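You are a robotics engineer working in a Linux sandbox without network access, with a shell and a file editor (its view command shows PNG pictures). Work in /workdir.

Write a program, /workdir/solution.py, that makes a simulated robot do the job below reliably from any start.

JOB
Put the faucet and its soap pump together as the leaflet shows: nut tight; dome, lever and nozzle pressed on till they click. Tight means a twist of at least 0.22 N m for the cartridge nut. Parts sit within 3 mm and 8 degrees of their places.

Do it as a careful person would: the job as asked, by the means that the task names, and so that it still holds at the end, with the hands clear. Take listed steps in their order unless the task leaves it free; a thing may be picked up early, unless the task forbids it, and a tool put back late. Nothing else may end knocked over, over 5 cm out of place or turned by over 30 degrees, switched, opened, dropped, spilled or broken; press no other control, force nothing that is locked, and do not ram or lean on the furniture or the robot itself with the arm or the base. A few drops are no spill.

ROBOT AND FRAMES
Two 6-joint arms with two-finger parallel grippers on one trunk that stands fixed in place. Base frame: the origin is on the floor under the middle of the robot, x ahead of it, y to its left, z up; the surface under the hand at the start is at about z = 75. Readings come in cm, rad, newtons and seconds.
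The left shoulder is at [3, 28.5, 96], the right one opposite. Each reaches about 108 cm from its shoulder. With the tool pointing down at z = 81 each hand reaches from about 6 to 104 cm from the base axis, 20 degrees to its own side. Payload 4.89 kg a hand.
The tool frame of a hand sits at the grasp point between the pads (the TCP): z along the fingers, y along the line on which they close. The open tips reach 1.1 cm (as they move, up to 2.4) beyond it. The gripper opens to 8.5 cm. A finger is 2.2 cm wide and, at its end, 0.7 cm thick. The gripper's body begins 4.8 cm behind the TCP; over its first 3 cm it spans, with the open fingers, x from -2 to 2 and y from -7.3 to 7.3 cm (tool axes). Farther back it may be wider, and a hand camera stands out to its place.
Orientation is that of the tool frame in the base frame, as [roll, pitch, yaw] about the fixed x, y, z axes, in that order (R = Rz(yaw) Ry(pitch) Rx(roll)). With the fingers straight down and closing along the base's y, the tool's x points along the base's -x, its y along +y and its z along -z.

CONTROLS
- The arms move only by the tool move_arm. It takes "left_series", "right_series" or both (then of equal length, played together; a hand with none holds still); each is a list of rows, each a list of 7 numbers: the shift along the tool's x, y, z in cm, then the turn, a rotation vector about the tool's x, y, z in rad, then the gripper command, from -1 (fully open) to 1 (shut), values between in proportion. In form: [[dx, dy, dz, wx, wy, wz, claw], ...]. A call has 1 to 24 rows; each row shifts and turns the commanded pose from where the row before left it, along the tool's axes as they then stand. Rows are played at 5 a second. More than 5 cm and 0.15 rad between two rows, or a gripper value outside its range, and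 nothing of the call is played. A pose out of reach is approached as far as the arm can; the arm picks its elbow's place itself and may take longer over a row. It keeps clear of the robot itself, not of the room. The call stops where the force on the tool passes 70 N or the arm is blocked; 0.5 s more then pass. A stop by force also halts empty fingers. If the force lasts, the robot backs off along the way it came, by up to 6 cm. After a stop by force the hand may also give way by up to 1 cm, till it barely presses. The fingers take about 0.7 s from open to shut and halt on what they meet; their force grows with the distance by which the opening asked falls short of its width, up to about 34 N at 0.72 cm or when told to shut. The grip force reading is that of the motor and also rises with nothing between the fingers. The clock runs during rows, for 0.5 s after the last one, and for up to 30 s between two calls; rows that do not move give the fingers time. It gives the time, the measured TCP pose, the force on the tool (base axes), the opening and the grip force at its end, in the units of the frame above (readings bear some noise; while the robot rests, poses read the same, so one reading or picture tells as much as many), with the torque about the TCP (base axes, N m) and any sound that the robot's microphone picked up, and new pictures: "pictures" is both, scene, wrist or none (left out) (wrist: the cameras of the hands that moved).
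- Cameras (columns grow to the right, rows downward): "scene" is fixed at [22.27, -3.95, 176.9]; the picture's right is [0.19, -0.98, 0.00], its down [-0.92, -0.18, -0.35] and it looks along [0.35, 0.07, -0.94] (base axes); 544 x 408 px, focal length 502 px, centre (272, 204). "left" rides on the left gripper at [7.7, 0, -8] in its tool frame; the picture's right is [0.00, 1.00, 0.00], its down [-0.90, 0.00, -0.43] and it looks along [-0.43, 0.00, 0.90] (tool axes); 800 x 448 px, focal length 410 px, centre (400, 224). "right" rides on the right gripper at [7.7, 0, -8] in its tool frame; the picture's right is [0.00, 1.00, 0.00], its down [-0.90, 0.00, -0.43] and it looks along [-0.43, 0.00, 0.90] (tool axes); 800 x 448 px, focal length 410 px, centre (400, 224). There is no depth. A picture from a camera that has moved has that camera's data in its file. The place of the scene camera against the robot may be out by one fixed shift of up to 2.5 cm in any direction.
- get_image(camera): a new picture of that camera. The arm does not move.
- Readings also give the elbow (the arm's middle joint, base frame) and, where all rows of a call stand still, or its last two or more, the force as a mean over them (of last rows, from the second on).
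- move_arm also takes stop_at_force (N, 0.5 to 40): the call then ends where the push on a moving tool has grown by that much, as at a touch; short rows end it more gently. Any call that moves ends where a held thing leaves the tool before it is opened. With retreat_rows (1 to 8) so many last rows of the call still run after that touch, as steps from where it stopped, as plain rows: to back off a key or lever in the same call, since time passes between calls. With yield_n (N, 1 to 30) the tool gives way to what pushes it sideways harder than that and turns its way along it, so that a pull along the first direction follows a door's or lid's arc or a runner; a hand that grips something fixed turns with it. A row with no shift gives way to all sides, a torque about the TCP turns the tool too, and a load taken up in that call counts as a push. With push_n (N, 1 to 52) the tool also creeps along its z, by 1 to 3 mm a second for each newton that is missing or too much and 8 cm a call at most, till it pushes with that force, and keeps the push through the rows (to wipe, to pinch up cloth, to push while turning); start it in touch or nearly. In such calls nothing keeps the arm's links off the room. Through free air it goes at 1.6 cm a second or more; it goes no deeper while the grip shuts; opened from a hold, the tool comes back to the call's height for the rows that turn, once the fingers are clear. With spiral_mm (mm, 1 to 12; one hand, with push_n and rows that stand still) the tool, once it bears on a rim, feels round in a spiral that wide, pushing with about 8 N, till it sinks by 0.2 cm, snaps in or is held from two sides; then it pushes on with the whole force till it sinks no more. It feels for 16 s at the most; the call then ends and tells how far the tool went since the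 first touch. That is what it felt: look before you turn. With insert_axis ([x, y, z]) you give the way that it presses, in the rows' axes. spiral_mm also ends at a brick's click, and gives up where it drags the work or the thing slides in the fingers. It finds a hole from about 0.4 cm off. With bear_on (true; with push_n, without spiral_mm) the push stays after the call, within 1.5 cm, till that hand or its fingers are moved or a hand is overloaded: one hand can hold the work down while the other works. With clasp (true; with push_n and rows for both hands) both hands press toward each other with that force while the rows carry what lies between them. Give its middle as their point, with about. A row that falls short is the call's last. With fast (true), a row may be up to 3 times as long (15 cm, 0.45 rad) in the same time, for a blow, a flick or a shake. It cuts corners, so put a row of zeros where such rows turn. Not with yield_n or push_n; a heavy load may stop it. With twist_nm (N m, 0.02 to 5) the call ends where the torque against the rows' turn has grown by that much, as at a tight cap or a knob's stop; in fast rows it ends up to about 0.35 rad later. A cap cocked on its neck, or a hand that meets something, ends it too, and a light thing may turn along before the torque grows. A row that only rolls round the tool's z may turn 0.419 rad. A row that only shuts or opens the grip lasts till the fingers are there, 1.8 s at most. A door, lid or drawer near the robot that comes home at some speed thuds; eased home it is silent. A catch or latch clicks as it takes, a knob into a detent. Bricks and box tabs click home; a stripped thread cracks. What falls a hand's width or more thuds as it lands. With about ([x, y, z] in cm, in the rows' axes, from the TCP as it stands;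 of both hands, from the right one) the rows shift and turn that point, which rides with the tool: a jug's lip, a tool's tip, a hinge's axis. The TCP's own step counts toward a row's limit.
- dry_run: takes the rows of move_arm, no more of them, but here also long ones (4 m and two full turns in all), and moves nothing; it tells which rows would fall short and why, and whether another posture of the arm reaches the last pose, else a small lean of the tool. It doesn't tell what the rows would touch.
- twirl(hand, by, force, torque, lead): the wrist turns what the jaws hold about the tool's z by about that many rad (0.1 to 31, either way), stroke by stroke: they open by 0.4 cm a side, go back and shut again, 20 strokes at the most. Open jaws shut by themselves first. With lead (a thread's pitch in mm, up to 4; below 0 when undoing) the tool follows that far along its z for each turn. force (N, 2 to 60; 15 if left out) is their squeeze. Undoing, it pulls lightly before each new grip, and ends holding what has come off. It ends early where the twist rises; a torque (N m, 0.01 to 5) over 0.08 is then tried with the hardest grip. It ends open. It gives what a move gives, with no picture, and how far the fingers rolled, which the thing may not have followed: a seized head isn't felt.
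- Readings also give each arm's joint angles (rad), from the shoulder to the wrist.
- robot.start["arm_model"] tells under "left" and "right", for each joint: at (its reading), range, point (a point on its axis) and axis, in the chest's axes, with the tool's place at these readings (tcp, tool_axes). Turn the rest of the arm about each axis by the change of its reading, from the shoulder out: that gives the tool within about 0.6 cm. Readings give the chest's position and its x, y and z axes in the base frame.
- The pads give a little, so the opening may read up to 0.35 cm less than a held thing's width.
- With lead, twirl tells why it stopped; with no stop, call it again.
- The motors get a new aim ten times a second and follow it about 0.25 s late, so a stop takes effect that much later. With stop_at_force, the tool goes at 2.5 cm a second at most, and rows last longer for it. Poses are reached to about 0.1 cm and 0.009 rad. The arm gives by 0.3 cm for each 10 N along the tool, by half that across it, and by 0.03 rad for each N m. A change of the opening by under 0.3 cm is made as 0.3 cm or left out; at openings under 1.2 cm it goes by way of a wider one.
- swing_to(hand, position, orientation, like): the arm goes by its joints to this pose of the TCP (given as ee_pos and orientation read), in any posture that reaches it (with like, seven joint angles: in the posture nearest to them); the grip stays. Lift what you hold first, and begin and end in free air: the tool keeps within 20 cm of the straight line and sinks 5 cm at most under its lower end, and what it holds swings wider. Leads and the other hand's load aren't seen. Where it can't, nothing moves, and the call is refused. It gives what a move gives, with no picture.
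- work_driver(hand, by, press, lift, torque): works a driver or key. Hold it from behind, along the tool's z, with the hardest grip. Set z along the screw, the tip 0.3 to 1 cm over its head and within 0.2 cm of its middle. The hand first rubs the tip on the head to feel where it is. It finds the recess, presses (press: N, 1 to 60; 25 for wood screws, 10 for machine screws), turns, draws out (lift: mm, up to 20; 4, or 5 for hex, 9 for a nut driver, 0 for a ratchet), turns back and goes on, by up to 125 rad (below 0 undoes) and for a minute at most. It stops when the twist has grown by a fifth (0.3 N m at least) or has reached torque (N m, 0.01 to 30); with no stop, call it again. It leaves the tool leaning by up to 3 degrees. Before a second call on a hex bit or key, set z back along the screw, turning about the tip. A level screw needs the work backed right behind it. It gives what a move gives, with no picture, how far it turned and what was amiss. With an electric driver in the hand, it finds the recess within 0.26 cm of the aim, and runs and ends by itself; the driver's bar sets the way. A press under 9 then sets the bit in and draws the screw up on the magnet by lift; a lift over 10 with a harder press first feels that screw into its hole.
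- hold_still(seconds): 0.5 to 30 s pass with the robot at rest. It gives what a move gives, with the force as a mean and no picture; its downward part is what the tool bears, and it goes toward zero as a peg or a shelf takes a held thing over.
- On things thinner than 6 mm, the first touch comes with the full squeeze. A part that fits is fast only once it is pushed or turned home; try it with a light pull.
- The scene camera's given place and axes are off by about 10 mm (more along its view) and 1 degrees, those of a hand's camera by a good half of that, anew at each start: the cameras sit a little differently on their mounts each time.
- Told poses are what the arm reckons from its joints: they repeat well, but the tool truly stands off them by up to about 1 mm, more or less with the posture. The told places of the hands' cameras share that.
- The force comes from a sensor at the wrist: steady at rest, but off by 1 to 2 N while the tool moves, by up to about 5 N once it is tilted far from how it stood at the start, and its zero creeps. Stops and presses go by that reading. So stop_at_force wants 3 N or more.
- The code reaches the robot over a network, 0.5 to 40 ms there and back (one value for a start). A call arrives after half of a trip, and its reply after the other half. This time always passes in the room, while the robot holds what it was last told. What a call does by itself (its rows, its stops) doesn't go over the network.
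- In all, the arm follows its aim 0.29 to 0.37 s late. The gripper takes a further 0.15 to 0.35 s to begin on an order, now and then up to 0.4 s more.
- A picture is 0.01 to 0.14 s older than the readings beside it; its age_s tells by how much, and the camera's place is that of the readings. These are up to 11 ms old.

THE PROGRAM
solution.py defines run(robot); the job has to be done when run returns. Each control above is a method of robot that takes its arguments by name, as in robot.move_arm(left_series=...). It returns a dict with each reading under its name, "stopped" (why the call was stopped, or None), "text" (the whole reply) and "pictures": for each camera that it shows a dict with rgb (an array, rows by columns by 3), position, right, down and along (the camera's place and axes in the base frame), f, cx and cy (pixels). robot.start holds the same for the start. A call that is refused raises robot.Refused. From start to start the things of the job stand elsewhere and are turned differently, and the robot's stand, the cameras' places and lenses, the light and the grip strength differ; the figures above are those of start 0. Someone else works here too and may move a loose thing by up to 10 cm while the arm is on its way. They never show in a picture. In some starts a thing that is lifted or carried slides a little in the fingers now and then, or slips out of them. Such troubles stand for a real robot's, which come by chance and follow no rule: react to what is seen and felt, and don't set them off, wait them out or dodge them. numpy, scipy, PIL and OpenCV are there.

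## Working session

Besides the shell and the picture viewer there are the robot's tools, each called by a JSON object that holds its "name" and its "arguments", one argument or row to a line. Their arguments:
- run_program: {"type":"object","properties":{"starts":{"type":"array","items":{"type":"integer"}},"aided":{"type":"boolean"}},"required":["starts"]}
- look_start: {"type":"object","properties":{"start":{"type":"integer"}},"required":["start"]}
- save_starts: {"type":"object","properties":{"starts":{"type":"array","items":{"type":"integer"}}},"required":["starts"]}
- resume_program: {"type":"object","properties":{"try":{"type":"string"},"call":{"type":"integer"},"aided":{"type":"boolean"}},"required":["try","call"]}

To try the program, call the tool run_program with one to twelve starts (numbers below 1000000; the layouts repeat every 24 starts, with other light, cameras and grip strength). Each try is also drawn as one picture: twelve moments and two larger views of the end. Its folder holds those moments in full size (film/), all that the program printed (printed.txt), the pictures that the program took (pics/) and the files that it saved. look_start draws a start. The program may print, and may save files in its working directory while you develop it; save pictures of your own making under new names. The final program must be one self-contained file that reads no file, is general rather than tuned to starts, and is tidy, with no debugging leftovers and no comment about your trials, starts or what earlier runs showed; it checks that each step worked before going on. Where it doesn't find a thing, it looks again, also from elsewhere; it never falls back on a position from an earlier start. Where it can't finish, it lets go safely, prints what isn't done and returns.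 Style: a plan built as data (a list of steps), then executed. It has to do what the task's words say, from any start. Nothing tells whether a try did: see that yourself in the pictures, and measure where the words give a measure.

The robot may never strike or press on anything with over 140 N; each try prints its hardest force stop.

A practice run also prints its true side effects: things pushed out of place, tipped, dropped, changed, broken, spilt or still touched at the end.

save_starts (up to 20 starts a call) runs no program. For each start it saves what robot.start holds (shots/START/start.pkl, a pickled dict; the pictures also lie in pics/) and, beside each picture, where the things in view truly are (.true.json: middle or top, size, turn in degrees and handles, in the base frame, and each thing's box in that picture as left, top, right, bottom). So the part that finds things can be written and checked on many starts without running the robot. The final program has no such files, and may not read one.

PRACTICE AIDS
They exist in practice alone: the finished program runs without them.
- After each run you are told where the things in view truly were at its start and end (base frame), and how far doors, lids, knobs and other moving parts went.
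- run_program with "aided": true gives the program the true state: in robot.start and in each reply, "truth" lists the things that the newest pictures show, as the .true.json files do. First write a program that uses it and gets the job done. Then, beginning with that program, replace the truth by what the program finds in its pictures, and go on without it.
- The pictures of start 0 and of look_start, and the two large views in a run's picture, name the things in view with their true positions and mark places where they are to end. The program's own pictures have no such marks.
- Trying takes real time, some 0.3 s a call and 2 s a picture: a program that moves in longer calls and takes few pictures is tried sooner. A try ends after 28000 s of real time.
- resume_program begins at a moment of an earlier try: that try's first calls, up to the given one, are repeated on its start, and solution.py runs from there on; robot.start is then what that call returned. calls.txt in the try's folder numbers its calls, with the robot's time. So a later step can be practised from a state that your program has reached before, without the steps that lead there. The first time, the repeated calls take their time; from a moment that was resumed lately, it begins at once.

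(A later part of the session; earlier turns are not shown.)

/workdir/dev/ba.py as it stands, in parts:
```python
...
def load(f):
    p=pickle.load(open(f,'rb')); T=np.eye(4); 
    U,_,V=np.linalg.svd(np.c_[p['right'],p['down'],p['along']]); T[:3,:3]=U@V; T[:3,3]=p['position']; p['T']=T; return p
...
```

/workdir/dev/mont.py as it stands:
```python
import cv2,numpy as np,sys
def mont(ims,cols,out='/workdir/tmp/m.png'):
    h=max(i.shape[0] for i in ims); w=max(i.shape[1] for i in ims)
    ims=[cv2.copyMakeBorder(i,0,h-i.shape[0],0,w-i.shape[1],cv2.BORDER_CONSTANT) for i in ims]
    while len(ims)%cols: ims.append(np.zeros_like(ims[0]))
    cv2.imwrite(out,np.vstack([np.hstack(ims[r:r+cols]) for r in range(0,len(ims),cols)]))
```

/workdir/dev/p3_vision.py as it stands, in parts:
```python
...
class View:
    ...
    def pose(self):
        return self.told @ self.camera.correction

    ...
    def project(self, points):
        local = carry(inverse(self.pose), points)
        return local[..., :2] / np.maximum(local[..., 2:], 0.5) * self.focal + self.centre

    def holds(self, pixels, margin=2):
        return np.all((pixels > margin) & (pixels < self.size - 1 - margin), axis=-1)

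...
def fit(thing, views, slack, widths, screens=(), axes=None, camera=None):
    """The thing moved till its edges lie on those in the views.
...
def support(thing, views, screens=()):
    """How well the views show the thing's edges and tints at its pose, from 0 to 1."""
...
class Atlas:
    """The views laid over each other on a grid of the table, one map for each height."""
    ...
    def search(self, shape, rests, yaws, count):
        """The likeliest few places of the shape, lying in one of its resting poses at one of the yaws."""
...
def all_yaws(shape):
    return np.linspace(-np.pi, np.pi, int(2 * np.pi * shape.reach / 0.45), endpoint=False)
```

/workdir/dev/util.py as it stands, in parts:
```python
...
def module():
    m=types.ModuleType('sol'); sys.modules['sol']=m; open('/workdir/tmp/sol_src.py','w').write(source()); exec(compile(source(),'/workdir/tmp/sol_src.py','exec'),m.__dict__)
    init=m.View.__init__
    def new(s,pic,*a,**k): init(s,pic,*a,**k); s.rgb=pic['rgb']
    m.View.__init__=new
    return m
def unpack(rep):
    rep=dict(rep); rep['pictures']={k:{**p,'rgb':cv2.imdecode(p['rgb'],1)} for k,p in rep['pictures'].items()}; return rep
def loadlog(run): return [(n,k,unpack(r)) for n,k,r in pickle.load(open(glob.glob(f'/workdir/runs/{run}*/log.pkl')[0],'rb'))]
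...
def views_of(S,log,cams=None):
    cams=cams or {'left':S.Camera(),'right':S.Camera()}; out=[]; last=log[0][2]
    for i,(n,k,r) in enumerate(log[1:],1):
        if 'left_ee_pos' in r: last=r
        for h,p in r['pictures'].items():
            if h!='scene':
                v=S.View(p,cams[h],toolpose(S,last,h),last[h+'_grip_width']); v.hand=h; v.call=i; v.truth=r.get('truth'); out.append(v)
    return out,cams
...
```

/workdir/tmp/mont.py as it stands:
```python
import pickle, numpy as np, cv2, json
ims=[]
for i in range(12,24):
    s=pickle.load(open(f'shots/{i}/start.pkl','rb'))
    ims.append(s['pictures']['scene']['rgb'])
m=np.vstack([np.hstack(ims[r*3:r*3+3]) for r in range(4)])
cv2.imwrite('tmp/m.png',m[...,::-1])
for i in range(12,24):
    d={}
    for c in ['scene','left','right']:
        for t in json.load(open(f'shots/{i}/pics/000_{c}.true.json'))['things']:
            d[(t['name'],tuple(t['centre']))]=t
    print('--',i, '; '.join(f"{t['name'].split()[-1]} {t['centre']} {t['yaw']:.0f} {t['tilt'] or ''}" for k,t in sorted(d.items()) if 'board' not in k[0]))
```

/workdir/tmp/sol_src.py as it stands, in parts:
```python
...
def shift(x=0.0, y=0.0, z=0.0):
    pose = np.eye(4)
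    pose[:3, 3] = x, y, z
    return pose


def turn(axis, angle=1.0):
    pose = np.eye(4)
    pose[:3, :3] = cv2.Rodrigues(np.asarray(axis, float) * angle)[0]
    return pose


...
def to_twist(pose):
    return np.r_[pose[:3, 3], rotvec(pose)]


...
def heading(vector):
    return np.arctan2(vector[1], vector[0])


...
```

```bash
cd /workdir; cat dev/p3_vision.py dev/p4_arm.py
```

```text
# -------------------------------------------------------------------------------------- vision

BINS = 8
CELL = 0.3
LEVEL = 0.4


@dataclass
class Thing:
    """A shape at a pose, with how well the pictures bear it out (0 to 1)."""
    shape: Shape
    pose: np.ndarray
    score: float = 0.0

    @property
    def middle(self):
        return carry(self.pose, self.shape.middle)

    @property
    def skin(self):
        return carry(self.pose, self.shape.skin)

    def hides(self, points, eye):
        back = inverse(self.pose)
        return self.shape.hides(carry(back, points), carry(back, eye))

    def distance(self, points):
        return self.shape.distance(carry(inverse(self.pose), points))


@dataclass
class Camera:
    """How a hand camera truly sits against its told place."""
    correction: np.ndarray = field(default_factory=lambda: np.eye(4))


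def ramp(values, zero, one):
    return np.clip((values - zero) / (one - zero), 0, 1)


def edge_strength(tensor, nx, ny):
    """The gradient along a normal, less what runs across it."""
    along = tensor[..., 0] * nx * nx + 2 * tensor[..., 1] * nx * ny + tensor[..., 2] * ny * ny
    return np.sqrt(np.maximum(3 * along - 2 * (tensor[..., 0] + tensor[..., 2]), 0))


def saturate(strength):
    return strength ** 2 / (strength ** 2 + 49)


class View:
    """One picture of a hand camera, turned into edge and tint evidence."""

    def __init__(self, picture, camera, tool, opening):
        self.camera, self.tool = camera, tool
        self.told = shift(*picture["position"])
        self.told[:3, :3] = Rotation.from_matrix(np.c_[picture["right"], picture["down"], picture["along"]]).as_matrix()
        self.focal, self.centre = picture["f"], np.array([picture["cx"], picture["cy"]]) - 0.5
        self.fingers = Thing(Shape(finger_solids(opening), step=2.0), tool)
        rgb = cv2.GaussianBlur(np.asarray(picture["rgb"], np.float32), (0, 0), 0.8)
        self.size = np.array(rgb.shape[1::-1])
        layers = np.dstack([rgb, 2 * rgb[..., 1] - rgb[..., 0] - rgb[..., 2]])
        gx, gy = (cv2.Sobel(layers, -1, dx, 1 - dx, scale=1 / 8) for dx in (1, 0))
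        gain = 220 / (cv2.GaussianBlur(rgb[..., 1], (0, 0), 6) + 60)
        self.tensor = np.dstack([(a * b).sum(2) * gain ** 2 for a, b in ((gx, gx), (gx, gy), (gy, gy))])
        red, green, blue = np.log(rgb + 8).transpose(2, 0, 1)
        greenness, warmth = green - (red + blue) / 2, red - blue
        bench = ramp(greenness, 0.04, 0.08) * ramp(abs(warmth), 0.45, 0.3)
        warmth = warmth - (np.median(warmth[bench > 0.9]) if np.any(bench > 0.9) else 0)
        plain = (1 - bench) * ramp(abs(warmth), 0.35, 0.2)
        glare = ramp(rgb[..., 1], 240, 252)
        tints = {BRASS: np.maximum(ramp(warmth, 0.45, 0.8), 0.7 * glare), BLUE: ramp(warmth, -0.25, -0.55),
                 PLAIN: np.maximum(plain, 0.7 * glare), BENCH: np.maximum(bench, 0.6 * glare),
                 WOOD: np.maximum(ramp(warmth, 0.12, 0.25) * ramp(warmth, 1.1, 0.8), 0.6 * glare)}
        self.tints = np.dstack([(255 * tints[tint]).astype(np.uint8) for tint in sorted(tints)])

    @property
    def pose(self):
        return self.told @ self.camera.correction

    @property
    def eye(self):
        return self.pose[:3, 3]

    def project(self, points):
        local = carry(inverse(self.pose), points)
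        return local[..., :2] / np.maximum(local[..., 2:], 0.5) * self.focal + self.centre

    def holds(self, pixels, margin=2):
        return np.all((pixels > margin) & (pixels < self.size - 1 - margin), axis=-1)

    def shows(self, points, screens=()):
        """Which points lie in the picture, behind neither the fingers nor a screen."""
        seen = self.holds(self.project(points))
        for screen in (self.fingers, *screens):
            if seen.any():
                seen[seen] = ~screen.hides(points[seen], self.eye)
        return seen

    def tint_at(self, points, tints):
        pixels = np.rint(self.project(points)).astype(int)
        return self.tints[pixels[:, 1], pixels[:, 0], tints] / 255

    def outline(self, thing, screens=()):
        """The thing's edge samples that show here, in its own frame."""
        points, directions = thing.shape.edges(carry(inverse(thing.pose), self.eye))
        seen = self.shows(carry(thing.pose, points), screens)
        return points[seen], directions[seen]

    def match(self, points, directions, width):
        """For edge samples: their picture normals, the offsets of the edges near them, and trust in those."""
        pixels = self.project(points)
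        along = self.project(points + 0.01 * directions) - pixels
        normals = np.c_[-along[:, 1], along[:, 0]] / (norm(along)[:, None] + 1e-12)
        steps = np.arange(-int(2.5 * width + 2), int(2.5 * width + 2) + 0.1, 0.5 if width < 3 else 1.0)
        probes = (pixels[:, None] + steps[:, None] * normals[:, None]).astype(np.float32)
        strength = edge_strength(cv2.remap(self.tensor, probes, None, cv2.INTER_CUBIC), normals[:, :1], normals[:, 1:])
        before, here, after = strength[:, :-2], strength[:, 1:-1], strength[:, 2:]
        peak = (here > before) & (here >= after)
        fraction = np.where(peak, 0.5 * (before - after) / np.minimum(before - 2 * here + after, -1e-6), 0)
        offsets = steps[1:-1] + fraction * (steps[1] - steps[0])
        weights = peak * saturate(here) * np.exp(-0.5 * (offsets / width) ** 2)
        total = weights.sum(1)
        return normals, (weights * offsets).sum(1) / (total + 1e-9), np.minimum(total, 1)

    def open_area(self, screens, height):
        """A picture mask of where points at this height are not covered by the fingers or a screen."""
        mask = np.full(self.size[::-1], 255, np.uint8)
        for screen in (self.fingers, *screens):
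            for solid in screen.shape.solids:
                points = carry(screen.pose, solid.skin(2.0))
                points = points[(points[:, 2] > height + 0.3) & (carry(inverse(self.pose), points)[:, 2] > 0.5)]
                if len(points) > 2:
                    cv2.fillConvexPoly(mask, cv2.convexHull(self.project(points).astype(np.int32)), 0)
        return cv2.erode(mask, np.ones((5, 5), np.uint8))

    def level_edges(self):
        """For each direction bin, how near each pixel is to a level edge that runs that way."""
        pose = self.pose
        spot = pose[:3, 3] + pose[:3, 2] * (pose[2, 3] - TABLE) / max(-pose[2, 2], 0.3)
        size = 2 * max(1, round(0.1 * self.focal / norm(spot - pose[:3, 3]))) + 1
        maps = []
        for angle in np.arange(BINS) * np.pi / BINS:
            dx, dy = self.project(spot + turn(Z, angle)[:3, 0]) - self.project(spot)
            strength = edge_strength(self.tensor, *np.float32([-dy, dx] / np.hypot(dx, dy)))
            maps.append(cv2.dilate((255 * saturate(0.7 * strength)).astype(np.uint8), np.ones((size, size), np.uint8)))
        return np.dstack(maps)


def fit(thing, views, slack, widths, screens=(), axes=None, camera=None):
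    """The thing moved till its edges lie on those in the views.

    slack is how far it may shift along and turn about the axes (of the base, by default); widths are
    the search ranges in pixels, one for each round. A given camera is calibrated along the way.
    """
    pivot = shift(*thing.middle) if axes is None else axes
    stiffness = 1 / np.r_[slack, [1.0] * 3, [0.02] * 3] ** 2
    twist, moved = np.zeros(6), thing
    for round_, width in enumerate(widths):
        if round_ % 3 == 0:
            outlines = [view.outline(moved, screens) for view in views]
        state = np.r_[twist, np.zeros(6) if camera is None else to_twist(camera.correction)]
        hessian, pull = np.diag(stiffness), -stiffness * state
        for view, (points, directions) in zip(views, outlines):
            if len(points) == 0:
                continue
            points = carry(moved.pose, points)
            normals, offsets, trust = view.match(points, directions @ moved.pose[:3, :3].T, width)
            local = carry(inverse(view.pose), points)
            slope = np.c_[normals, -np.sum(normals * local[:, :2], axis=1) / local[:, 2]] * view.focal / local[:, 2:]
            slope_at_pivot = slope @ view.pose[:3, :3].T @ pivot[:3, :3]
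            jacobian = np.c_[slope_at_pivot, np.cross(carry(inverse(pivot), points) - twist[:3], slope_at_pivot),
                             np.c_[slope, np.cross(local, slope)] * -float(view.camera is camera)]
            weighted = jacobian.T * (trust / (trust + 0.3) / (3 * max(width, 1)) ** 2)
            hessian, pull = hessian + weighted @ jacobian, pull + weighted @ offsets
        step = np.linalg.solve(hessian, pull)
        twist = np.r_[twist[:3] + step[:3], rotvec(turn(step[3:6]) @ turn(twist[3:]))]
        moved = Thing(thing.shape, pivot @ from_twist(twist) @ inverse(pivot) @ thing.pose)
        if camera is not None:
            camera.correction = camera.correction @ from_twist(step[6:])
    moved.score = support(moved, views, screens)
    return moved


def support(thing, views, screens=()):
    """How well the views show the thing's edges and tints at its pose, from 0 to 1."""
    edges, tints = [], []
    for view in views:
        points, directions = view.outline(thing, screens)
        if len(points):
            width = max(1.0, 0.06 * view.focal / norm(thing.middle - view.eye))
            edges.append(view.match(carry(thing.pose, points), directions @ thing.pose[:3, :3].T, width)[2])
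        points, kinds = top_face(thing)
        seen = view.shows(points, (thing, *screens))
        tints.append(view.tint_at(points[seen], kinds[seen]))
    if sum(map(len, edges)) < 20 or sum(map(len, tints)) < 3:
        return 0.0
    return np.concatenate(edges).mean() * (0.4 + 0.6 * np.concatenate(tints).mean())


def top_face(thing):
    """Points well inside what shows of a thing from straight above, with their tints."""
    skin = thing.skin
    low, high = skin.min(0), skin.max(0)
    step = np.clip(np.sqrt(np.prod((high - low)[:2])) / 14, 0.2, 1.5)
    grid = np.mgrid[low[0]:high[0]:step, low[1]:high[1]:step].reshape(2, -1).T
    points = np.c_[grid, np.full(len(grid), high[2] + 0.1)]
    live = np.arange(len(points))
    while len(live):
        gap = thing.distance(points[live])
        points[live, 2] -= np.where(gap > 0.02, np.maximum(gap, 0.06), 0)
        live = live[(gap > 0.02) & (points[live, 2] > low[2])]
    points = points[thing.distance(points - 0.25 * Z) < -0.1]
    local = carry(inverse(thing.pose), points)
    nearest = np.argmin([solid.distance(local) for solid in thing.shape.solids], axis=0)
    return points, np.array([solid.tint for solid in thing.shape.solids])[nearest]


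class Atlas:
    """The views laid over each other on a grid of the table, one map for each height."""

    def __init__(self, views, low, high, screens=(), rim=13.0):
        self.views, self.screens = views, screens
        self.rim = int(rim / CELL) + 1
        self.origin = np.asarray(low, float)[:2]
        self.cells = np.ceil((np.asarray(high)[:2] - self.origin) / CELL).astype(int) + 1
        self.evidence = [np.dstack([view.level_edges(), view.tints]) for view in views]
        self.maps = {}

    def level(self, index):
        if index not in self.maps:
            height = TABLE + index * LEVEL
            grid = np.indices(self.cells + 2 * self.rim).transpose(1, 2, 0) - self.rim
            points = np.dstack([self.origin + CELL * grid, np.full(grid.shape[:2], height)])
            total = np.zeros((*grid.shape[:2], self.evidence[0].shape[2]), np.float32)
            weights = np.zeros(grid.shape[:2], np.float32)
            for view, evidence in zip(self.views, self.evidence):
                pixels = view.project(points).astype(np.float32)
                steepness = (view.eye[2] - height) / norm(view.eye - points)
                weight = cv2.remap(view.open_area(self.screens, height), pixels, None, cv2.INTER_NEAREST) / 255
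                weight = (weight * steepness ** 4).astype(np.float32)
                total += weight[..., None] * cv2.remap(evidence, pixels, None, cv2.INTER_NEAREST)
                weights += weight
            mean = (total + 0.05 * 70) / (weights[..., None] + 0.05)
            self.maps[index] = np.ascontiguousarray(mean.transpose(2, 0, 1).astype(np.uint16))
        return self.maps[index]

    def mean(self, points, channels):
        """For each cell, the mean evidence at the points if they were laid down there."""
        total = np.zeros(self.cells, np.uint16)
        corners = np.rint(points[:, :2] / CELL).astype(int) + self.rim
        levels = np.rint((points[:, 2] - TABLE) / LEVEL).astype(int)
        for (i, j), level, channel in zip(corners, levels, channels):
            total += self.level(level)[channel, i:i + self.cells[0], j:j + self.cells[1]]
        return total.astype(np.float32) / (255 * max(len(points), 1))

    def search(self, shape, rests, yaws, count):
        """The likeliest few places of the shape, lying in one of its resting poses at one of the yaws."""
        found = []
        for rest in rests:
            rest = shift(*-carry(rest, shape.middle)[:2]) @ rest
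            points, directions = shape.edges(carry(inverse(rest), (TABLE + 300) * Z))
            points, directions = carry(rest, points), directions @ rest[:3, :3].T
            level = np.flatnonzero(abs(directions[:, 2]) < 0.6)
            level = thin(level, 120)
            points, angles = points[level], heading(directions[level].T)
            face, kinds = (thin(column, 30) for column in top_face(Thing(shape, rest)))
            best, best_yaw = np.zeros(self.cells, np.float32), np.zeros(self.cells)
            for yaw in yaws:
                edges = self.mean(carry(turn(Z, yaw), points), np.rint((angles + yaw) * BINS / np.pi).astype(int) % BINS)
                score = edges * (0.3 + 0.7 * self.mean(carry(turn(Z, yaw), face), BINS + kinds))
                best_yaw[score > best] = yaw
                best = np.maximum(best, score)
            peaks = np.argwhere(best == cv2.dilate(best, np.ones((7, 7), np.uint8)))
            for i, j in peaks[np.argsort(-best[tuple(peaks.T)])[:count]]:
                pose = shift(*(self.origin + CELL * np.array([i, j]))) @ turn(Z, best_yaw[i, j]) @ rest
                found.append(Thing(shape, pose, best[i, j]))
        return sorted(found, key=lambda thing: -thing.score)[:count]


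def thin(items, count):
    return items[np.linspace(0, len(items) - 1, min(count, len(items))).astype(int)]


def all_yaws(shape):
    return np.linspace(-np.pi, np.pi, int(2 * np.pi * shape.reach / 0.45), endpoint=False)


# ---------------------------------------------------------------------------------------- arms

DOWN = turn(Y, np.pi)
CAMERA_MOUNT = shift(7.7, 0, -8) @ turn(Y, -0.445)


class Trouble(Exception):
    """A step did not go as planned."""


def camera_above(target, distance, azimuth=0.0, slant=0.0):
    """The tool pose whose camera looks at the target, slanting toward the azimuth."""
    return (shift(*target) @ turn(Z, azimuth) @ turn(Y, -slant) @ shift(z=distance) @ DOWN @ inverse(CAMERA_MOUNT))


def swing_and_spin(pose):
    """A tool's attitude as a spin about the vertical followed by a swing away from it."""
    swing = turn_onto(-Z, pose[:3, 2])
    return rotvec(swing), heading(-(inverse(swing) @ pose)[:3, 0])


class Arm:
    def __init__(self, robot, name):
        self.robot, self.name = robot, name
        self.side = 1 if name == "left" else -1
        self.camera = Camera()
        self.claw = -1.0
        self.note(robot.start)
        self.aim = self.pose
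        model = robot.start["arm_model"][name]
        chest = np.array(robot.start["chest position"])
        base, shoulder, _, elbow, wrist1, wrist2, wrist3 = np.array(model["point"]) + chest
        across = np.array(model["axis"][1])
        self.base = base
        self.offsets = [(point - base) @ across for point in (shoulder, elbow, wrist2)]
        self.upper = norm(np.cross(elbow - shoulder, across))
        self.fore, self.wrist = norm(wrist1 - elbow), abs((wrist3 - wrist2) @ model["axis"][5])
        self.tool_length = abs((model["tcp"] + chest - wrist2) @ model["axis"][6])

    def note(self, reply):
        self.reply = reply
        self.pose = shift(*reply[f"{self.name}_ee_pos"])
        self.pose[:3, :3] = Rotation.from_euler("xyz", reply[f"{self.name}_orientation"]).as_matrix()
        self.opening = reply[f"{self.name}_grip_width"]
        self.force = np.array(reply[f"{self.name}_force"])
        return reply

    def posture(self, pose):
        """The arm's links as (from, to, radius) and its last joint's angle, or None out of easy reach."""
        tool_x, tool_z = pose[:3, 0], pose[:3, 2]
        wrist3 = pose[:3, 3] - self.tool_length * tool_z
        span = norm((wrist3 - self.base)[:2])
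        if span < 22:
            return None
        bearing = heading(wrist3 - self.base) - np.arcsin(self.offsets[2] / span)
        ahead, across = turn(Z, bearing)[:3, :2].T
        outward = np.cross(tool_z, across)
        if norm(outward) < 0.35:
            return None
        outward /= norm(outward)
        wrist2 = wrist3 - self.wrist * outward
        wrist1 = wrist2 + (self.offsets[1] - self.offsets[2]) * across
        x, z = (wrist1 - self.base) @ ahead, wrist1[2] - self.base[2]
        stretch = np.hypot(x, z)
        roll = np.arctan2(np.cross(-outward, tool_x) @ tool_z, -outward @ tool_x)
        if not 20 < stretch < self.upper + self.fore - 1.5 or x < 8 or abs(roll) > 2.95:
            return None
        rise = np.arctan2(z, x) + np.arccos((self.upper ** 2 + stretch ** 2 - self.fore ** 2) / (2 * self.upper * stretch))
        bend = self.base + self.upper * (np.cos(rise) * ahead + np.sin(rise) * Z)
        shoulder, elbow = self.offsets[0] * across, self.offsets[1] * across
        links = [(self.base + shoulder, bend + shoulder, 6.0), (bend + elbow, wrist1, 5.0),
                 (wrist1 + self.side * 2 * across, wrist2, 4.6), (wrist2 - 2 * outward, wrist3 + 2 * outward, 4.6),
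                 (wrist3, wrist3 + 6 * tool_z, 4.2)]
        return links, roll

    def between(self, start, end, step=4.0):
        """Poses on a straight way to the end, turning the way round that the wrist allows."""
        (swing0, spin0), (swing1, spin1) = swing_and_spin(start), swing_and_spin(end)
        spin = wrap(spin1 - spin0)
        postures = self.posture(start), self.posture(end)
        if all(postures):
            spin += 2 * np.pi * round((postures[0][1] - postures[1][1] - spin) / (2 * np.pi))
        count = int(max(norm(end[:3, 3] - start[:3, 3]) / step, np.hypot(spin, norm(swing1 - swing0)) / 0.13)) + 1
        return [shift(*(start[:3, 3] + t * (end[:3, 3] - start[:3, 3]))) @ turn(swing0 + t * (swing1 - swing0))
                @ turn(Z, spin0 + t * spin) @ DOWN for t in np.arange(1, count + 1) / count]

    def play(self, poses, **options):
        """Runs through the poses; returns why it stopped short, or None."""
        for first in range(0, len(poses), 24):
            rows = []
            for pose in poses[first:first + 24]:
                rows.append([*map(float, to_twist(inverse(self.aim) @ pose)), self.claw])
                self.aim = pose
            self.note(self.robot.move_arm(**{f"{self.name}_series": rows}, pictures="none", **options))
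            if self.reply["stopped"] or norm(self.pose[:3, 3] - self.aim[:3, 3]) > 0.3:
                self.aim = self.pose
            if self.reply["stopped"]:
                return self.reply["stopped"]
        return None

    def follow(self, *waypoints, step=4.0):
        poses, start = [], self.aim
        for end in waypoints:
            poses += self.between(start, end, step)
            start = end
        stopped = self.play(poses + [start])
        if stopped:
            raise Trouble(f"the {self.name} arm was stopped: {stopped}")

    def look(self):
        picture = self.robot.get_image(camera=self.name)["pictures"][self.name]
        return View(picture, self.camera, self.pose, self.opening)
```

```bash
cd /workdir; cat dev/util.py dev/rec.py dev/collect.py dev/meas.py
```

```text
import sys,glob,pickle,json,time,types; sys.path.insert(0,'/workdir/dev')
from mont import mont
import numpy as np,cv2
np.set_printoptions(precision=2,suppress=True,linewidth=200)
def source(): return ''.join(open(f).read() for f in sorted(glob.glob('/workdir/dev/p[0-9]_*.py')))
def module():
    m=types.ModuleType('sol'); sys.modules['sol']=m; open('/workdir/tmp/sol_src.py','w').write(source()); exec(compile(source(),'/workdir/tmp/sol_src.py','exec'),m.__dict__)
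    init=m.View.__init__
    def new(s,pic,*a,**k): init(s,pic,*a,**k); s.rgb=pic['rgb']
    m.View.__init__=new
    return m
def unpack(rep):
    rep=dict(rep); rep['pictures']={k:{**p,'rgb':cv2.imdecode(p['rgb'],1)} for k,p in rep['pictures'].items()}; return rep
def loadlog(run): return [(n,k,unpack(r)) for n,k,r in pickle.load(open(glob.glob(f'/workdir/runs/{run}*/log.pkl')[0],'rb'))]
def toolpose(S,rep,h):
    P=S.shift(*rep[h+'_ee_pos']); P[:3,:3]=S.Rotation.from_euler('xyz',rep[h+'_orientation']).as_matrix(); return P
def views_of(S,log,cams=None):
    cams=cams or {'left':S.Camera(),'right':S.Camera()}; out=[]; last=log[0][2]
    for i,(n,k,r) in enumerate(log[1:],1):
        if 'left_ee_pos' in r: last=r
        for h,p in r['pictures'].items():
            if h!='scene':
                v=S.View(p,cams[h],toolpose(S,last,h),last[h+'_grip_width']); v.hand=h; v.call=i; v.truth=r.get('truth'); out.append(v)
    return out,cams
def overlay(S,v,things,crop=None,size=390,screens=()):
    im=np.ascontiguousarray(v.rgb[...,::-1]); M=np.array([[1.,0,0],[0,1,0]])
    if crop is not None:
        t=things[0]; c=v.project(t.middle); w=crop*v.focal/S.norm(t.middle-v.eye); s=size/(2*w)
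        M=np.array([[-s,0,s*(c[0]+w)],[0,-s,s*(c[1]+w)]]); im=cv2.warpAffine(im,M,(size,size),flags=cv2.INTER_CUBIC)
    else: im=im.copy()
    for k,t in enumerate(things):
        P,_=v.outline(t,screens)
        for q in v.project(S.carry(t.pose,P))@M[:,:2].T+M[:,2]: cv2.circle(im,(int(round(q[0])),int(round(q[1]))),0 if crop is None else 1,[(255,0,255),(0,0,255),(255,255,0)][k%3],-1)
    return im


# ---- development wrapper: records every call
import pickle as _pickle
class _Rec:
    def __init__(s,robot): s._r=robot; s.start=robot.start; s.Refused=robot.Refused; s.log=[('start',{},s._pack(robot.start))]
    def _pack(s,rep):
        rep=dict(rep); rep['pictures']={k:{**p,'rgb':cv2.imencode('.png',p['rgb'])[1]} for k,p in (rep.get('pictures') or {}).items()}; return rep
    def __getattr__(s,name):
        def call(**k):
            rep=getattr(s._r,name)(**k); s.log.append((name,k,s._pack(rep))); return rep
        return call
_run=run
def run(robot):
    rec=_Rec(robot); globals()['REC']=rec
    try: _run(rec)
    finally: _pickle.dump(rec.log,open('log.pkl','wb'))


def run(robot):
    arms=[Arm(robot,'left'),Arm(robot,'right')]
    for a in arms:
        a.follow(shift(z=max(0,108-a.pose[2,3]))@a.pose, camera_above((50,a.side*38,TABLE),43,a.side*np.pi/2))
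    R=arms[1]
    R.follow(camera_above((66,-3,TABLE),43,-np.pi/2)); v=R.look()
    c=Atlas([v],(40,-25),(92,20)).search(DECK,[shift(z=DECK_TOP)],all_yaws(DECK),3)
    deck=max((fit(t,[v],[1,1,1,.02,.02,.1],(6,5,4,3,2,1.5)) for t in c),key=lambda t:t.score)
    print(deck.score,deck.pose[:3,3])
    spots=sorted((carry(deck.pose,(x,y,-7)) for x in(-12,12) for y in(-22,-2,18,38)),key=lambda p:p[1])
    truth=robot.start['truth']
    for a,mine in ((R,spots[:4]),(arms[0],spots[4:])):
        bearing=heading(deck.middle-a.base)
        for d in (-1.1,0,1.1):
            P=camera_above(carry(deck.pose,(0,4,0)),37,bearing+d,.445)
            if a.posture(P): a.follow(P); a.look()
            else: print('skip')
        for s in mine:
            for k in range(10):
                P=camera_above(s,43,a.side*np.pi/2)
                if a.posture(P): break
                s=s+2*np.r_[(a.base-s)[:2]/norm((a.base-s)[:2]),0]
            a.follow(P); a.look()
        for d in (-.8,.8):
            P=shift(*carry(deck.pose,(0,0,8.2+5)))@turn(Z,bearing+d)@DOWN
            a.follow(shift(z=12)@P,P); a.look(); a.follow(shift(z=12)@P)
        a.follow(camera_above((50,a.side*38,TABLE),43,a.side*np.pi/2))
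import sys; sys.path.insert(0,'dev')
from p1_geom import *
from mont import mont
import pickle
from ba import load,D
class V:
    def __init__(s,f):
        p=load(f); s.T0=p['T']; s.rgb=p['rgb']; s.f=p['f']
        im=cv2.GaussianBlur(s.rgb.astype(np.float32),(0,0),.7)
        gx=cv2.Sobel(im,-1,1,0,scale=1/8); gy=cv2.Sobel(im,-1,0,1,scale=1/8)
        s.J=np.dstack([(gx*gx).sum(2),(gx*gy).sum(2),(gy*gy).sum(2)])
        m=np.zeros(s.rgb.shape[:2],bool); m[310:,:265]=1; m[310:,535:]=1; s.m=m
    def proj(s,P,x):
        c=carry(inverse(s.T0@from_twist(x)),P); return c[:,:2]/c[:,2:]*s.f+[399.5,223.5]
    def search(s,uv,n,sig):
        k=int(3*sig+2); t=np.arange(-k,k+.1,.5); q=(uv[:,None]+t[None,:,None]*n[:,None]).astype(np.float32)
        J=cv2.remap(s.J,q[...,0],q[...,1],cv2.INTER_CUBIC); a=n[:,:1];b=n[:,1:]
        al=J[...,0]*a*a+2*J[...,1]*a*b+J[...,2]*b*b; ac=J[...,0]+J[...,2]-al
        m=np.sqrt(np.maximum(al-2*ac,0)); pk=(m[:,1:-1]>m[:,:-2])&(m[:,1:-1]>=m[:,2:])
        off=t[1:-1]+.25*(m[:,:-2]-m[:,2:])/np.minimum(m[:,:-2]-2*m[:,1:-1]+m[:,2:],-1e-6)
        w=pk*(m[:,1:-1]**2/(m[:,1:-1]**2+36))*np.exp(-.5*(np.clip(off,-99,99)/sig)**2)
        W=w.sum(1); return (w*np.where(pk,off,0)).sum(1)/(W+1e-9),W/(W+.15)
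def fitdims(make,par,views,x,freecal=False,fixed=(),sigs=(5,3,2,1.5,1,.8,.8),prior=.3):
    keys=[k for k in par if k not in fixed]; x=np.array(x,float); par=dict(par); p0=dict(par)
    def allpts(par,v,x):
        sol,pose=make(**par); eye=carry(inverse(pose),(v.T0@from_twist(x))[:3,3])
        runs=[r for so in sol for r in so.edges(eye,.25)]
        return sol,pose,eye,runs
    for sig in sigs:
        A=[];B=[]
        for v in views:
            sol,pose,eye,runs=allpts(par,v,x); P=np.vstack([r[0] for r in runs]); Dn=np.vstack([r[1] for r in runs])
            vis=~Shape(sol).hides(P,eye); Pw=carry(pose,P); uv=v.proj(Pw,x); d=v.proj(carry(pose,P+.01*Dn),x)-uv; d/=norm(d)[:,None]+1e-12; n=np.c_[-d[:,1],d[:,0]]
            vis&=(uv>3).all(1)&(uv<[796,444]).all(1); vis[vis]&=~v.m[uv[vis,1].astype(int),uv[vis,0].astype(int)]
            if not vis.any(): continue
            r,w=v.search(uv[vis],n[vis],sig); Jc=[]
            for k in keys:
                for e in (1e-4,-1e-4):
                    _,po,_,r2=allpts({**par,k:par[k]+e},v,x); P2=np.vstack([q[0] for q in r2])
                    if len(P2)==len(P): break
                Jc.append((((v.proj(carry(po,P2),x)-uv)*n).sum(1)/e)[vis])
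            if freecal:
                for i in range(6): Jc.append((((v.proj(Pw,x+1e-5*np.eye(6)[i])-uv)*n).sum(1)/1e-5)[vis])
            A.append(np.array(Jc).T*np.sqrt(w)[:,None]); B.append(r*np.sqrt(w))
        A=np.vstack(A);B=np.concatenate(B); N=A.shape[1]
        dx=np.linalg.solve(A.T@A+np.eye(N)*(sig/prior)**2*4,A.T@B)
        for k,dd in zip(keys,dx): par[k]+=dd
        if freecal: x+=dx[-6:]
    print({k:round(float(v),3) for k,v in par.items()},x.round(4) if freecal else '', 'rms',B.std().round(2))
    return par,x
def draw(make,par,v,x,w=130,s=2):
    sol,pose=make(**par); sh=Shape(sol); eye=carry(inverse(pose),(v.T0@from_twist(x))[:3,3]); P,_=sh.edges(eye,.2)
    uv=v.proj(carry(pose,P),x); c=v.proj(carry(pose,[sh.middle]),x)[0]
    M=np.array([[-s,0,s*(c[0]+w)],[0,-s,s*(c[1]+w)]]); im=cv2.warpAffine(v.rgb[...,::-1].copy(),M,(int(2*w*s),int(2*w*s)),flags=cv2.INTER_CUBIC)
    for q in uv@M[:,:2].T+M[:,2]: cv2.circle(im,(int(round(q[0])),int(round(q[1]))),1,(255,0,255),-1)
    return im
def vs(*names,run='005_start1'): return [V(f'runs/{run}/{n}.pkl') for n in names]
```

```bash
cd /workdir; cat dev/mont.py; python -c "
import sys; sys.path.insert(0,'dev')
from util import *
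S=module()
log=loadlog('009_start0')
vs,c=views_of(S,log)
print(len(vs),[v.hand[0] for v in vs])
print(json.dumps(log[0][2]['truth'])[:3000])
mont([np.ascontiguousarray(v.rgb[...,::-1]) for v in vs[:12]],3) if 0 else None
ims=[cv2.resize(np.ascontiguousarray(v.rgb[...,::-1]),(500,280),interpolation=cv2.INTER_AREA) for v in vs]
while len(ims)%4: ims.append(ims[0]*0)
cv2.imwrite('tmp/m.png',np.vstack([np.hstack(ims[i:i+4]) for i in range(0,len(ims),4)]))
"
```

```text
import cv2,numpy as np,sys
def mont(ims,cols,out='/workdir/tmp/m.png'):
    h=max(i.shape[0] for i in ims); w=max(i.shape[1] for i in ims)
    ims=[cv2.copyMakeBorder(i,0,h-i.shape[0],0,w-i.shape[1],cv2.BORDER_CONSTANT) for i in ims]
    while len(ims)%cols: ims.append(np.zeros_like(ims[0]))
    cv2.imwrite(out,np.vstack([np.hstack(ims[r:r+cols]) for r in range(0,len(ims),cols)]))
19 ['r', 'r', 'r', 'r', 'r', 'r', 'r', 'r', 'r', 'r', 'l', 'l', 'l', 'l', 'l', 'l', 'l', 'l', 'l']
[{"name": "bearing ring", "centre": [49.0, -3.9, 75.4], "size": [5.0, 5.0, 0.8], "yaw": -63.0, "tilt": 0, "foot_top_z": [75.0, 75.8]}, {"name": "bearing ring", "centre": [51.8, -35.0, 75.4], "size": [5.0, 5.0, 0.8], "yaw": -160.0, "tilt": 0, "foot_top_z": [75.0, 75.8]}, {"name": "swivel spout", "centre": [67.5, 8.0, 78.3], "size": [5.0, 19.7, 8.4], "yaw": -107.0, "tilt": 10, "foot_top_z": [72.4, 84.3]}, {"name": "faucet cartridge", "centre": [82.8, -29.0, 78.2], "size": [3.0, 3.3, 6.5], "yaw": 67.0, "tilt": 0, "foot_top_z": [75.0, 81.5]}, {"name": "soap pump", "centre": [48.2, 22.6, 77.9], "size": [2.6, 2.5, 5.8], "yaw": 20.0, "tilt": 0, "foot_top_z": [75.0, 80.8]}, {"name": "cartridge nut", "centre": [58.3, -7.4, 75.9], "size": [4.7, 4.7, 1.8], "yaw": -45.0, "tilt": 0, "foot_top_z": [75.0, 76.8]}, {"name": "dome cover", "centre": [60.1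, -20.3, 76.3], "size": [5.5, 5.5, 2.7], "yaw": -117.0, "tilt": 0, "foot_top_z": [75.0, 77.7]}, {"name": "faucet lever", "centre": [74.2, -35.7, 76.9], "size": [3.8, 9.9, 3.9], "yaw": -142.0, "tilt": 0, "foot_top_z": [75.0, 78.9]}, {"name": "pump nozzle", "centre": [51.8, 3.9, 76.2], "size": [2.5, 7.0, 2.4], "yaw": 97.0, "tilt": 0, "foot_top_z": [75.0, 77.4]}, {"name": "spout rest", "centre": [65.7, 11.9, 77.5], "size": [8.0, 22.0, 4.9], "yaw": -87.0, "tilt": 0, "foot_top_z": [75.0, 79.9]}, {"name": "pump block", "centre": [72.0, 25.5, 76.0], "size": [5.0, 5.0, 2.0], "yaw": -90.0, "tilt": 0, "foot_top_z": [75.0, 77.0]}, {"name": "kick board clip", "centre": [55.8, -45.5, 75.7], "size": [4.0, 6.3, 1.4], "yaw": -90.0, "tilt": 0, "foot_top_z": [75.0, 76.4]}, {"name": "oak kick board", "centre": [63.0, -54.9, 80.4], "size": [29.0, 3.0, 9.2], "yaw": -180.0, "tilt": 0, "foot_top_z": [75.8, 85.0]}, {"name": "kick board clip", "centre": [68.8, -45.5, 75.7], "size": [4.0, 6.3, 1.4], "yaw": -90.0, "tilt": 0, "foot_top_z": [75.0, 76.4]}]
```

View /workdir/tmp/m.png

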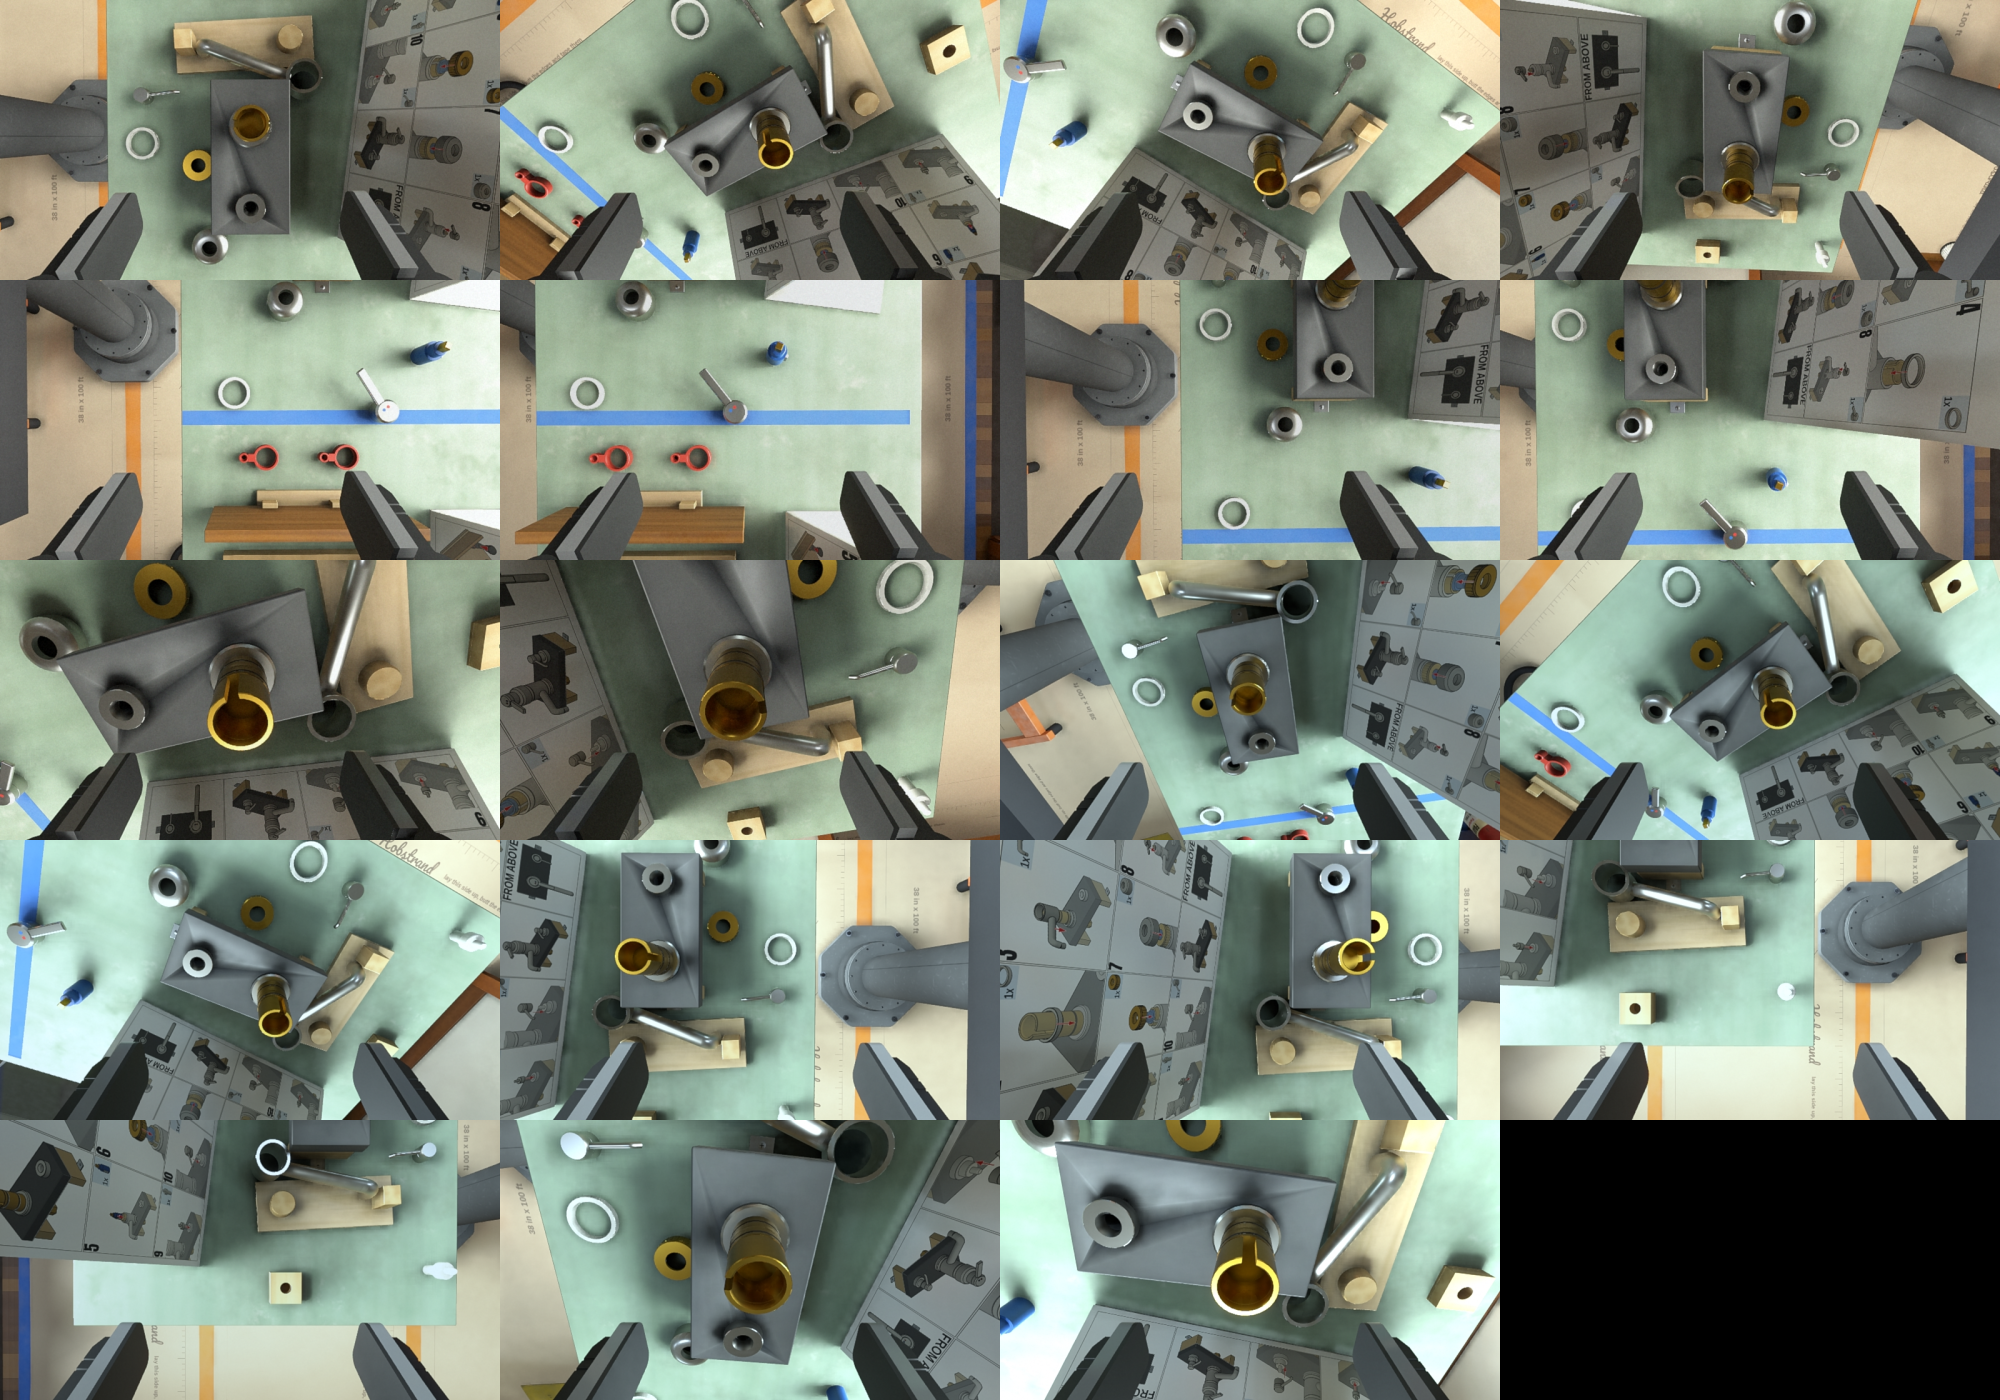

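```bash
cd /workdir; cat > dev/t2.py <<'E'
from util import *
S=module()
out={}
for st in (0,1,2,3,4,7,9,11,15,17,20,22):
    log=pickle.load(open(f'/workdir/runs/009_start{st}/log.pkl','rb')); log=[(n,k,unpack(r)) for n,k,r in log]
    vs,cams=views_of(S,log); v=vs[0]
    t0=time.time()
    c=S.Atlas([v],(40,-25),(92,20)).search(S.DECK,[S.shift(z=S.DECK_TOP)],S.all_yaws(S.DECK),3)
    deck=max((S.fit(t,[v],[1,1,1,.02,.02,.1],(6,5,4,3,2,1.5)) for t in c),key=lambda t:t.score)
    deck.pose=S.shift(*deck.pose[:2,3],S.DECK_TOP)@S.turn(S.Z,S.heading(deck.pose[:3,0]))
    res={}
    for h in ('right','left'):
        mine=[v for v in vs if v.hand==h and v.holds(v.project(deck.middle),60)]
        d=S.fit(deck,mine,[1,1,.1,.003,.003,.1],(14,12,10,8,6,5,4,3,2,1.5,1,1),camera=cams[h])
        res[h]=d; deck=d
        print(st,h,len(mine),round(d.score,2),d.pose[:3,3],np.degrees(S.heading(d.pose[:3,0])).round(2),S.to_twist(cams[h].correction)*[1,1,1,57,57,57],[round(float(S.support(d,[v])),2) for v in mine])
    out[st]=dict(deck={h:res[h].pose for h in res},cam={h:cams[h].correction for h in cams})
    print('   diff',res['left'].pose[:3,3]-res['right'].pose[:3,3],round(time.time()-t0,1))
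pickle.dump(out,open('/workdir/tmp/cal009.pkl','wb'))
E
python dev/t2.py
```

```text
0 right 6 0.76 [66.57 -1.49 81.92] 179.99 [ 0.32  0.12  0.71 -0.36  0.49  0.15] [0.76, 0.78, 0.75, 0.69, 0.78, 0.82]
0 left 7 0.76 [66.56 -1.5  81.92] 179.96 [-0.07 -0.29  1.21 -0.48  0.22 -0.28] [0.71, 0.76, 0.75, 0.78, 0.76, 0.78, 0.78]
   diff [-0.01 -0.01 -0.  ] 2.5
1 right 6 0.75 [56.55  3.5  81.97] 179.96 [-0.18 -0.44  0.84  0.23  0.13 -0.32] [0.68, 0.76, 0.77, 0.69, 0.8, 0.82]
1 left 7 0.76 [56.4   3.52 82.07] 180.0 [ 0.02 -0.29 -0.04  0.   -0.08  0.37] [0.71, 0.77, 0.76, 0.73, 0.77, 0.73, 0.81]
   diff [-0.15  0.02  0.1 ] 1.7
2 right 7 0.79 [73.5   6.63 81.97] -0.07 [-0.15 -0.3  -0.25 -0.52  0.27  0.  ] [0.76, 0.74, 0.83, 0.76, 0.8, 0.8, 0.83]
2 left 5 0.74 [73.5   6.53 81.97] 0.04 [-0.04  0.01 -0.28 -0.29  0.51 -0.24] [0.73, 0.71, 0.71, 0.83, 0.77]
   diff [ 0.01 -0.1  -0.  ] 1.5
3 right 5 0.82 [ 66.53 -16.51  81.99] -179.73 [ 0.4  -0.3  -0.44 -0.48 -0.17  0.07] [0.81, 0.82, 0.79, 0.83, 0.88]
3 left 3 0.77 [ 66.51 -16.44  82.  ] -179.96 [ 0.26  0.45  0.97 -0.36  0.04  0.41] [0.78, 0.79, 0.74]
   diff [-0.02  0.07  0.  ] 1.2
4 right 6 0.78 [56.47 -1.59 82.04] 179.81 [-0.12  0.22  0.92 -0.32  0.85  0.36] [0.74, 0.79, 0.78, 0.76, 0.79, 0.85]
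4 left 7 0.76 [56.55 -1.55 82.03] 179.95 [-0.43 -0.16  0.25 -0.16  0.26  0.19] [0.73, 0.79, 0.76, 0.79, 0.73, 0.75, 0.75]
   diff [ 0.08  0.04 -0.02] 2.1
7 right 6 0.82 [71.45  3.52 81.94] -179.88 [ 0.22  0.23 -0.38 -0.29 -0.6  -0.04] [0.84, 0.8, 0.83, 0.83, 0.8, 0.86]
7 left 7 0.76 [71.44  3.54 81.94] 179.97 [-0.39  0.37 -0.14 -0.    0.29 -0.12] [0.72, 0.79, 0.77, 0.75, 0.71, 0.76, 0.8]
   diff [-0.02  0.02 -0.  ] 2.8
9 right 8 0.78 [73.45 -3.54 81.84] -0.02 [-0.19 -0.29 -0.77  0.07  0.11 -0.2 ] [0.81, 0.76, 0.77, 0.79, 0.82, 0.75, 0.79, 0.77]
9 left 5 0.73 [73.5  -3.56 81.84] 0.21 [-0.93  0.02  0.42  0.06 -0.01  0.33] [0.75, 0.69, 0.69, 0.85, 0.72]
   diff [ 0.05 -0.02  0.01] 1.6
11 right 6 0.82 [56.49  3.58 81.94] -179.83 [ 0.08 -0.2   0.19  0.01 -0.16 -0.7 ] [0.78, 0.83, 0.81, 0.83, 0.81, 0.9]
11 left 7 0.72 [56.52  3.44 81.93] -179.95 [-0.21  0.68  0.11  0.27  0.66 -0.03] [0.66, 0.76, 0.73, 0.67, 0.77, 0.69, 0.75]
   diff [ 0.03 -0.14 -0.01] 1.6
15 right 6 0.74 [66.46  3.4  81.84] -179.9 [ 0.02 -0.58 -0.18 -0.01 -0.14  0.19] [0.73, 0.71, 0.74, 0.71, 0.76, 0.84]
15 left 7 0.7 [66.55  3.38 81.91] 179.9 [-0.71 -0.01  0.04  0.17  0.03  0.42] [0.68, 0.69, 0.73, 0.7, 0.65, 0.73, 0.76]
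   diff [ 0.09 -0.02  0.06] 1.5
17 right 6 0.62 [61.58 -1.36 81.89] 178.78 [-0.43 -0.3  -0.06  0.11 -0.73  1.1 ] [0.71, 0.67, 0.76, 0.63, 0.58, 0.27]
17 left 7 0.78 [61.41 -1.58 82.  ] 179.9 [-0.26 -0.53  0.3   0.35 -0.34 -0.01] [0.76, 0.77, 0.79, 0.76, 0.75, 0.81, 0.85]
   diff [-0.18 -0.22  0.11] 2.7
20 right 6 0.78 [66.53  3.4  81.96] -179.85 [ 0.24 -0.11 -0.48  0.15 -0.21  0.34] [0.79, 0.79, 0.77, 0.75, 0.78, 0.85]
20 left 7 0.77 [66.58  3.44 81.99] 179.95 [ 0.16 -0.21  0.5  -0.41  0.2  -0.32] [0.76, 0.77, 0.77, 0.8, 0.76, 0.78, 0.78]
   diff [0.05 0.04 0.02] 2.5
22 right 6 0.76 [56.45 -6.47 81.89] 179.91 [ 0.06 -0.27 -0.53  0.47  0.28  0.46] [0.67, 0.75, 0.81, 0.74, 0.74, 0.87]
22 left 7 0.8 [56.46 -6.49 81.93] -179.99 [ 0.46  0.08 -0.14 -0.6   0.01  0.05] [0.79, 0.79, 0.82, 0.79, 0.78, 0.84, 0.8]
   diff [ 0.01 -0.03  0.04] 2.2
```

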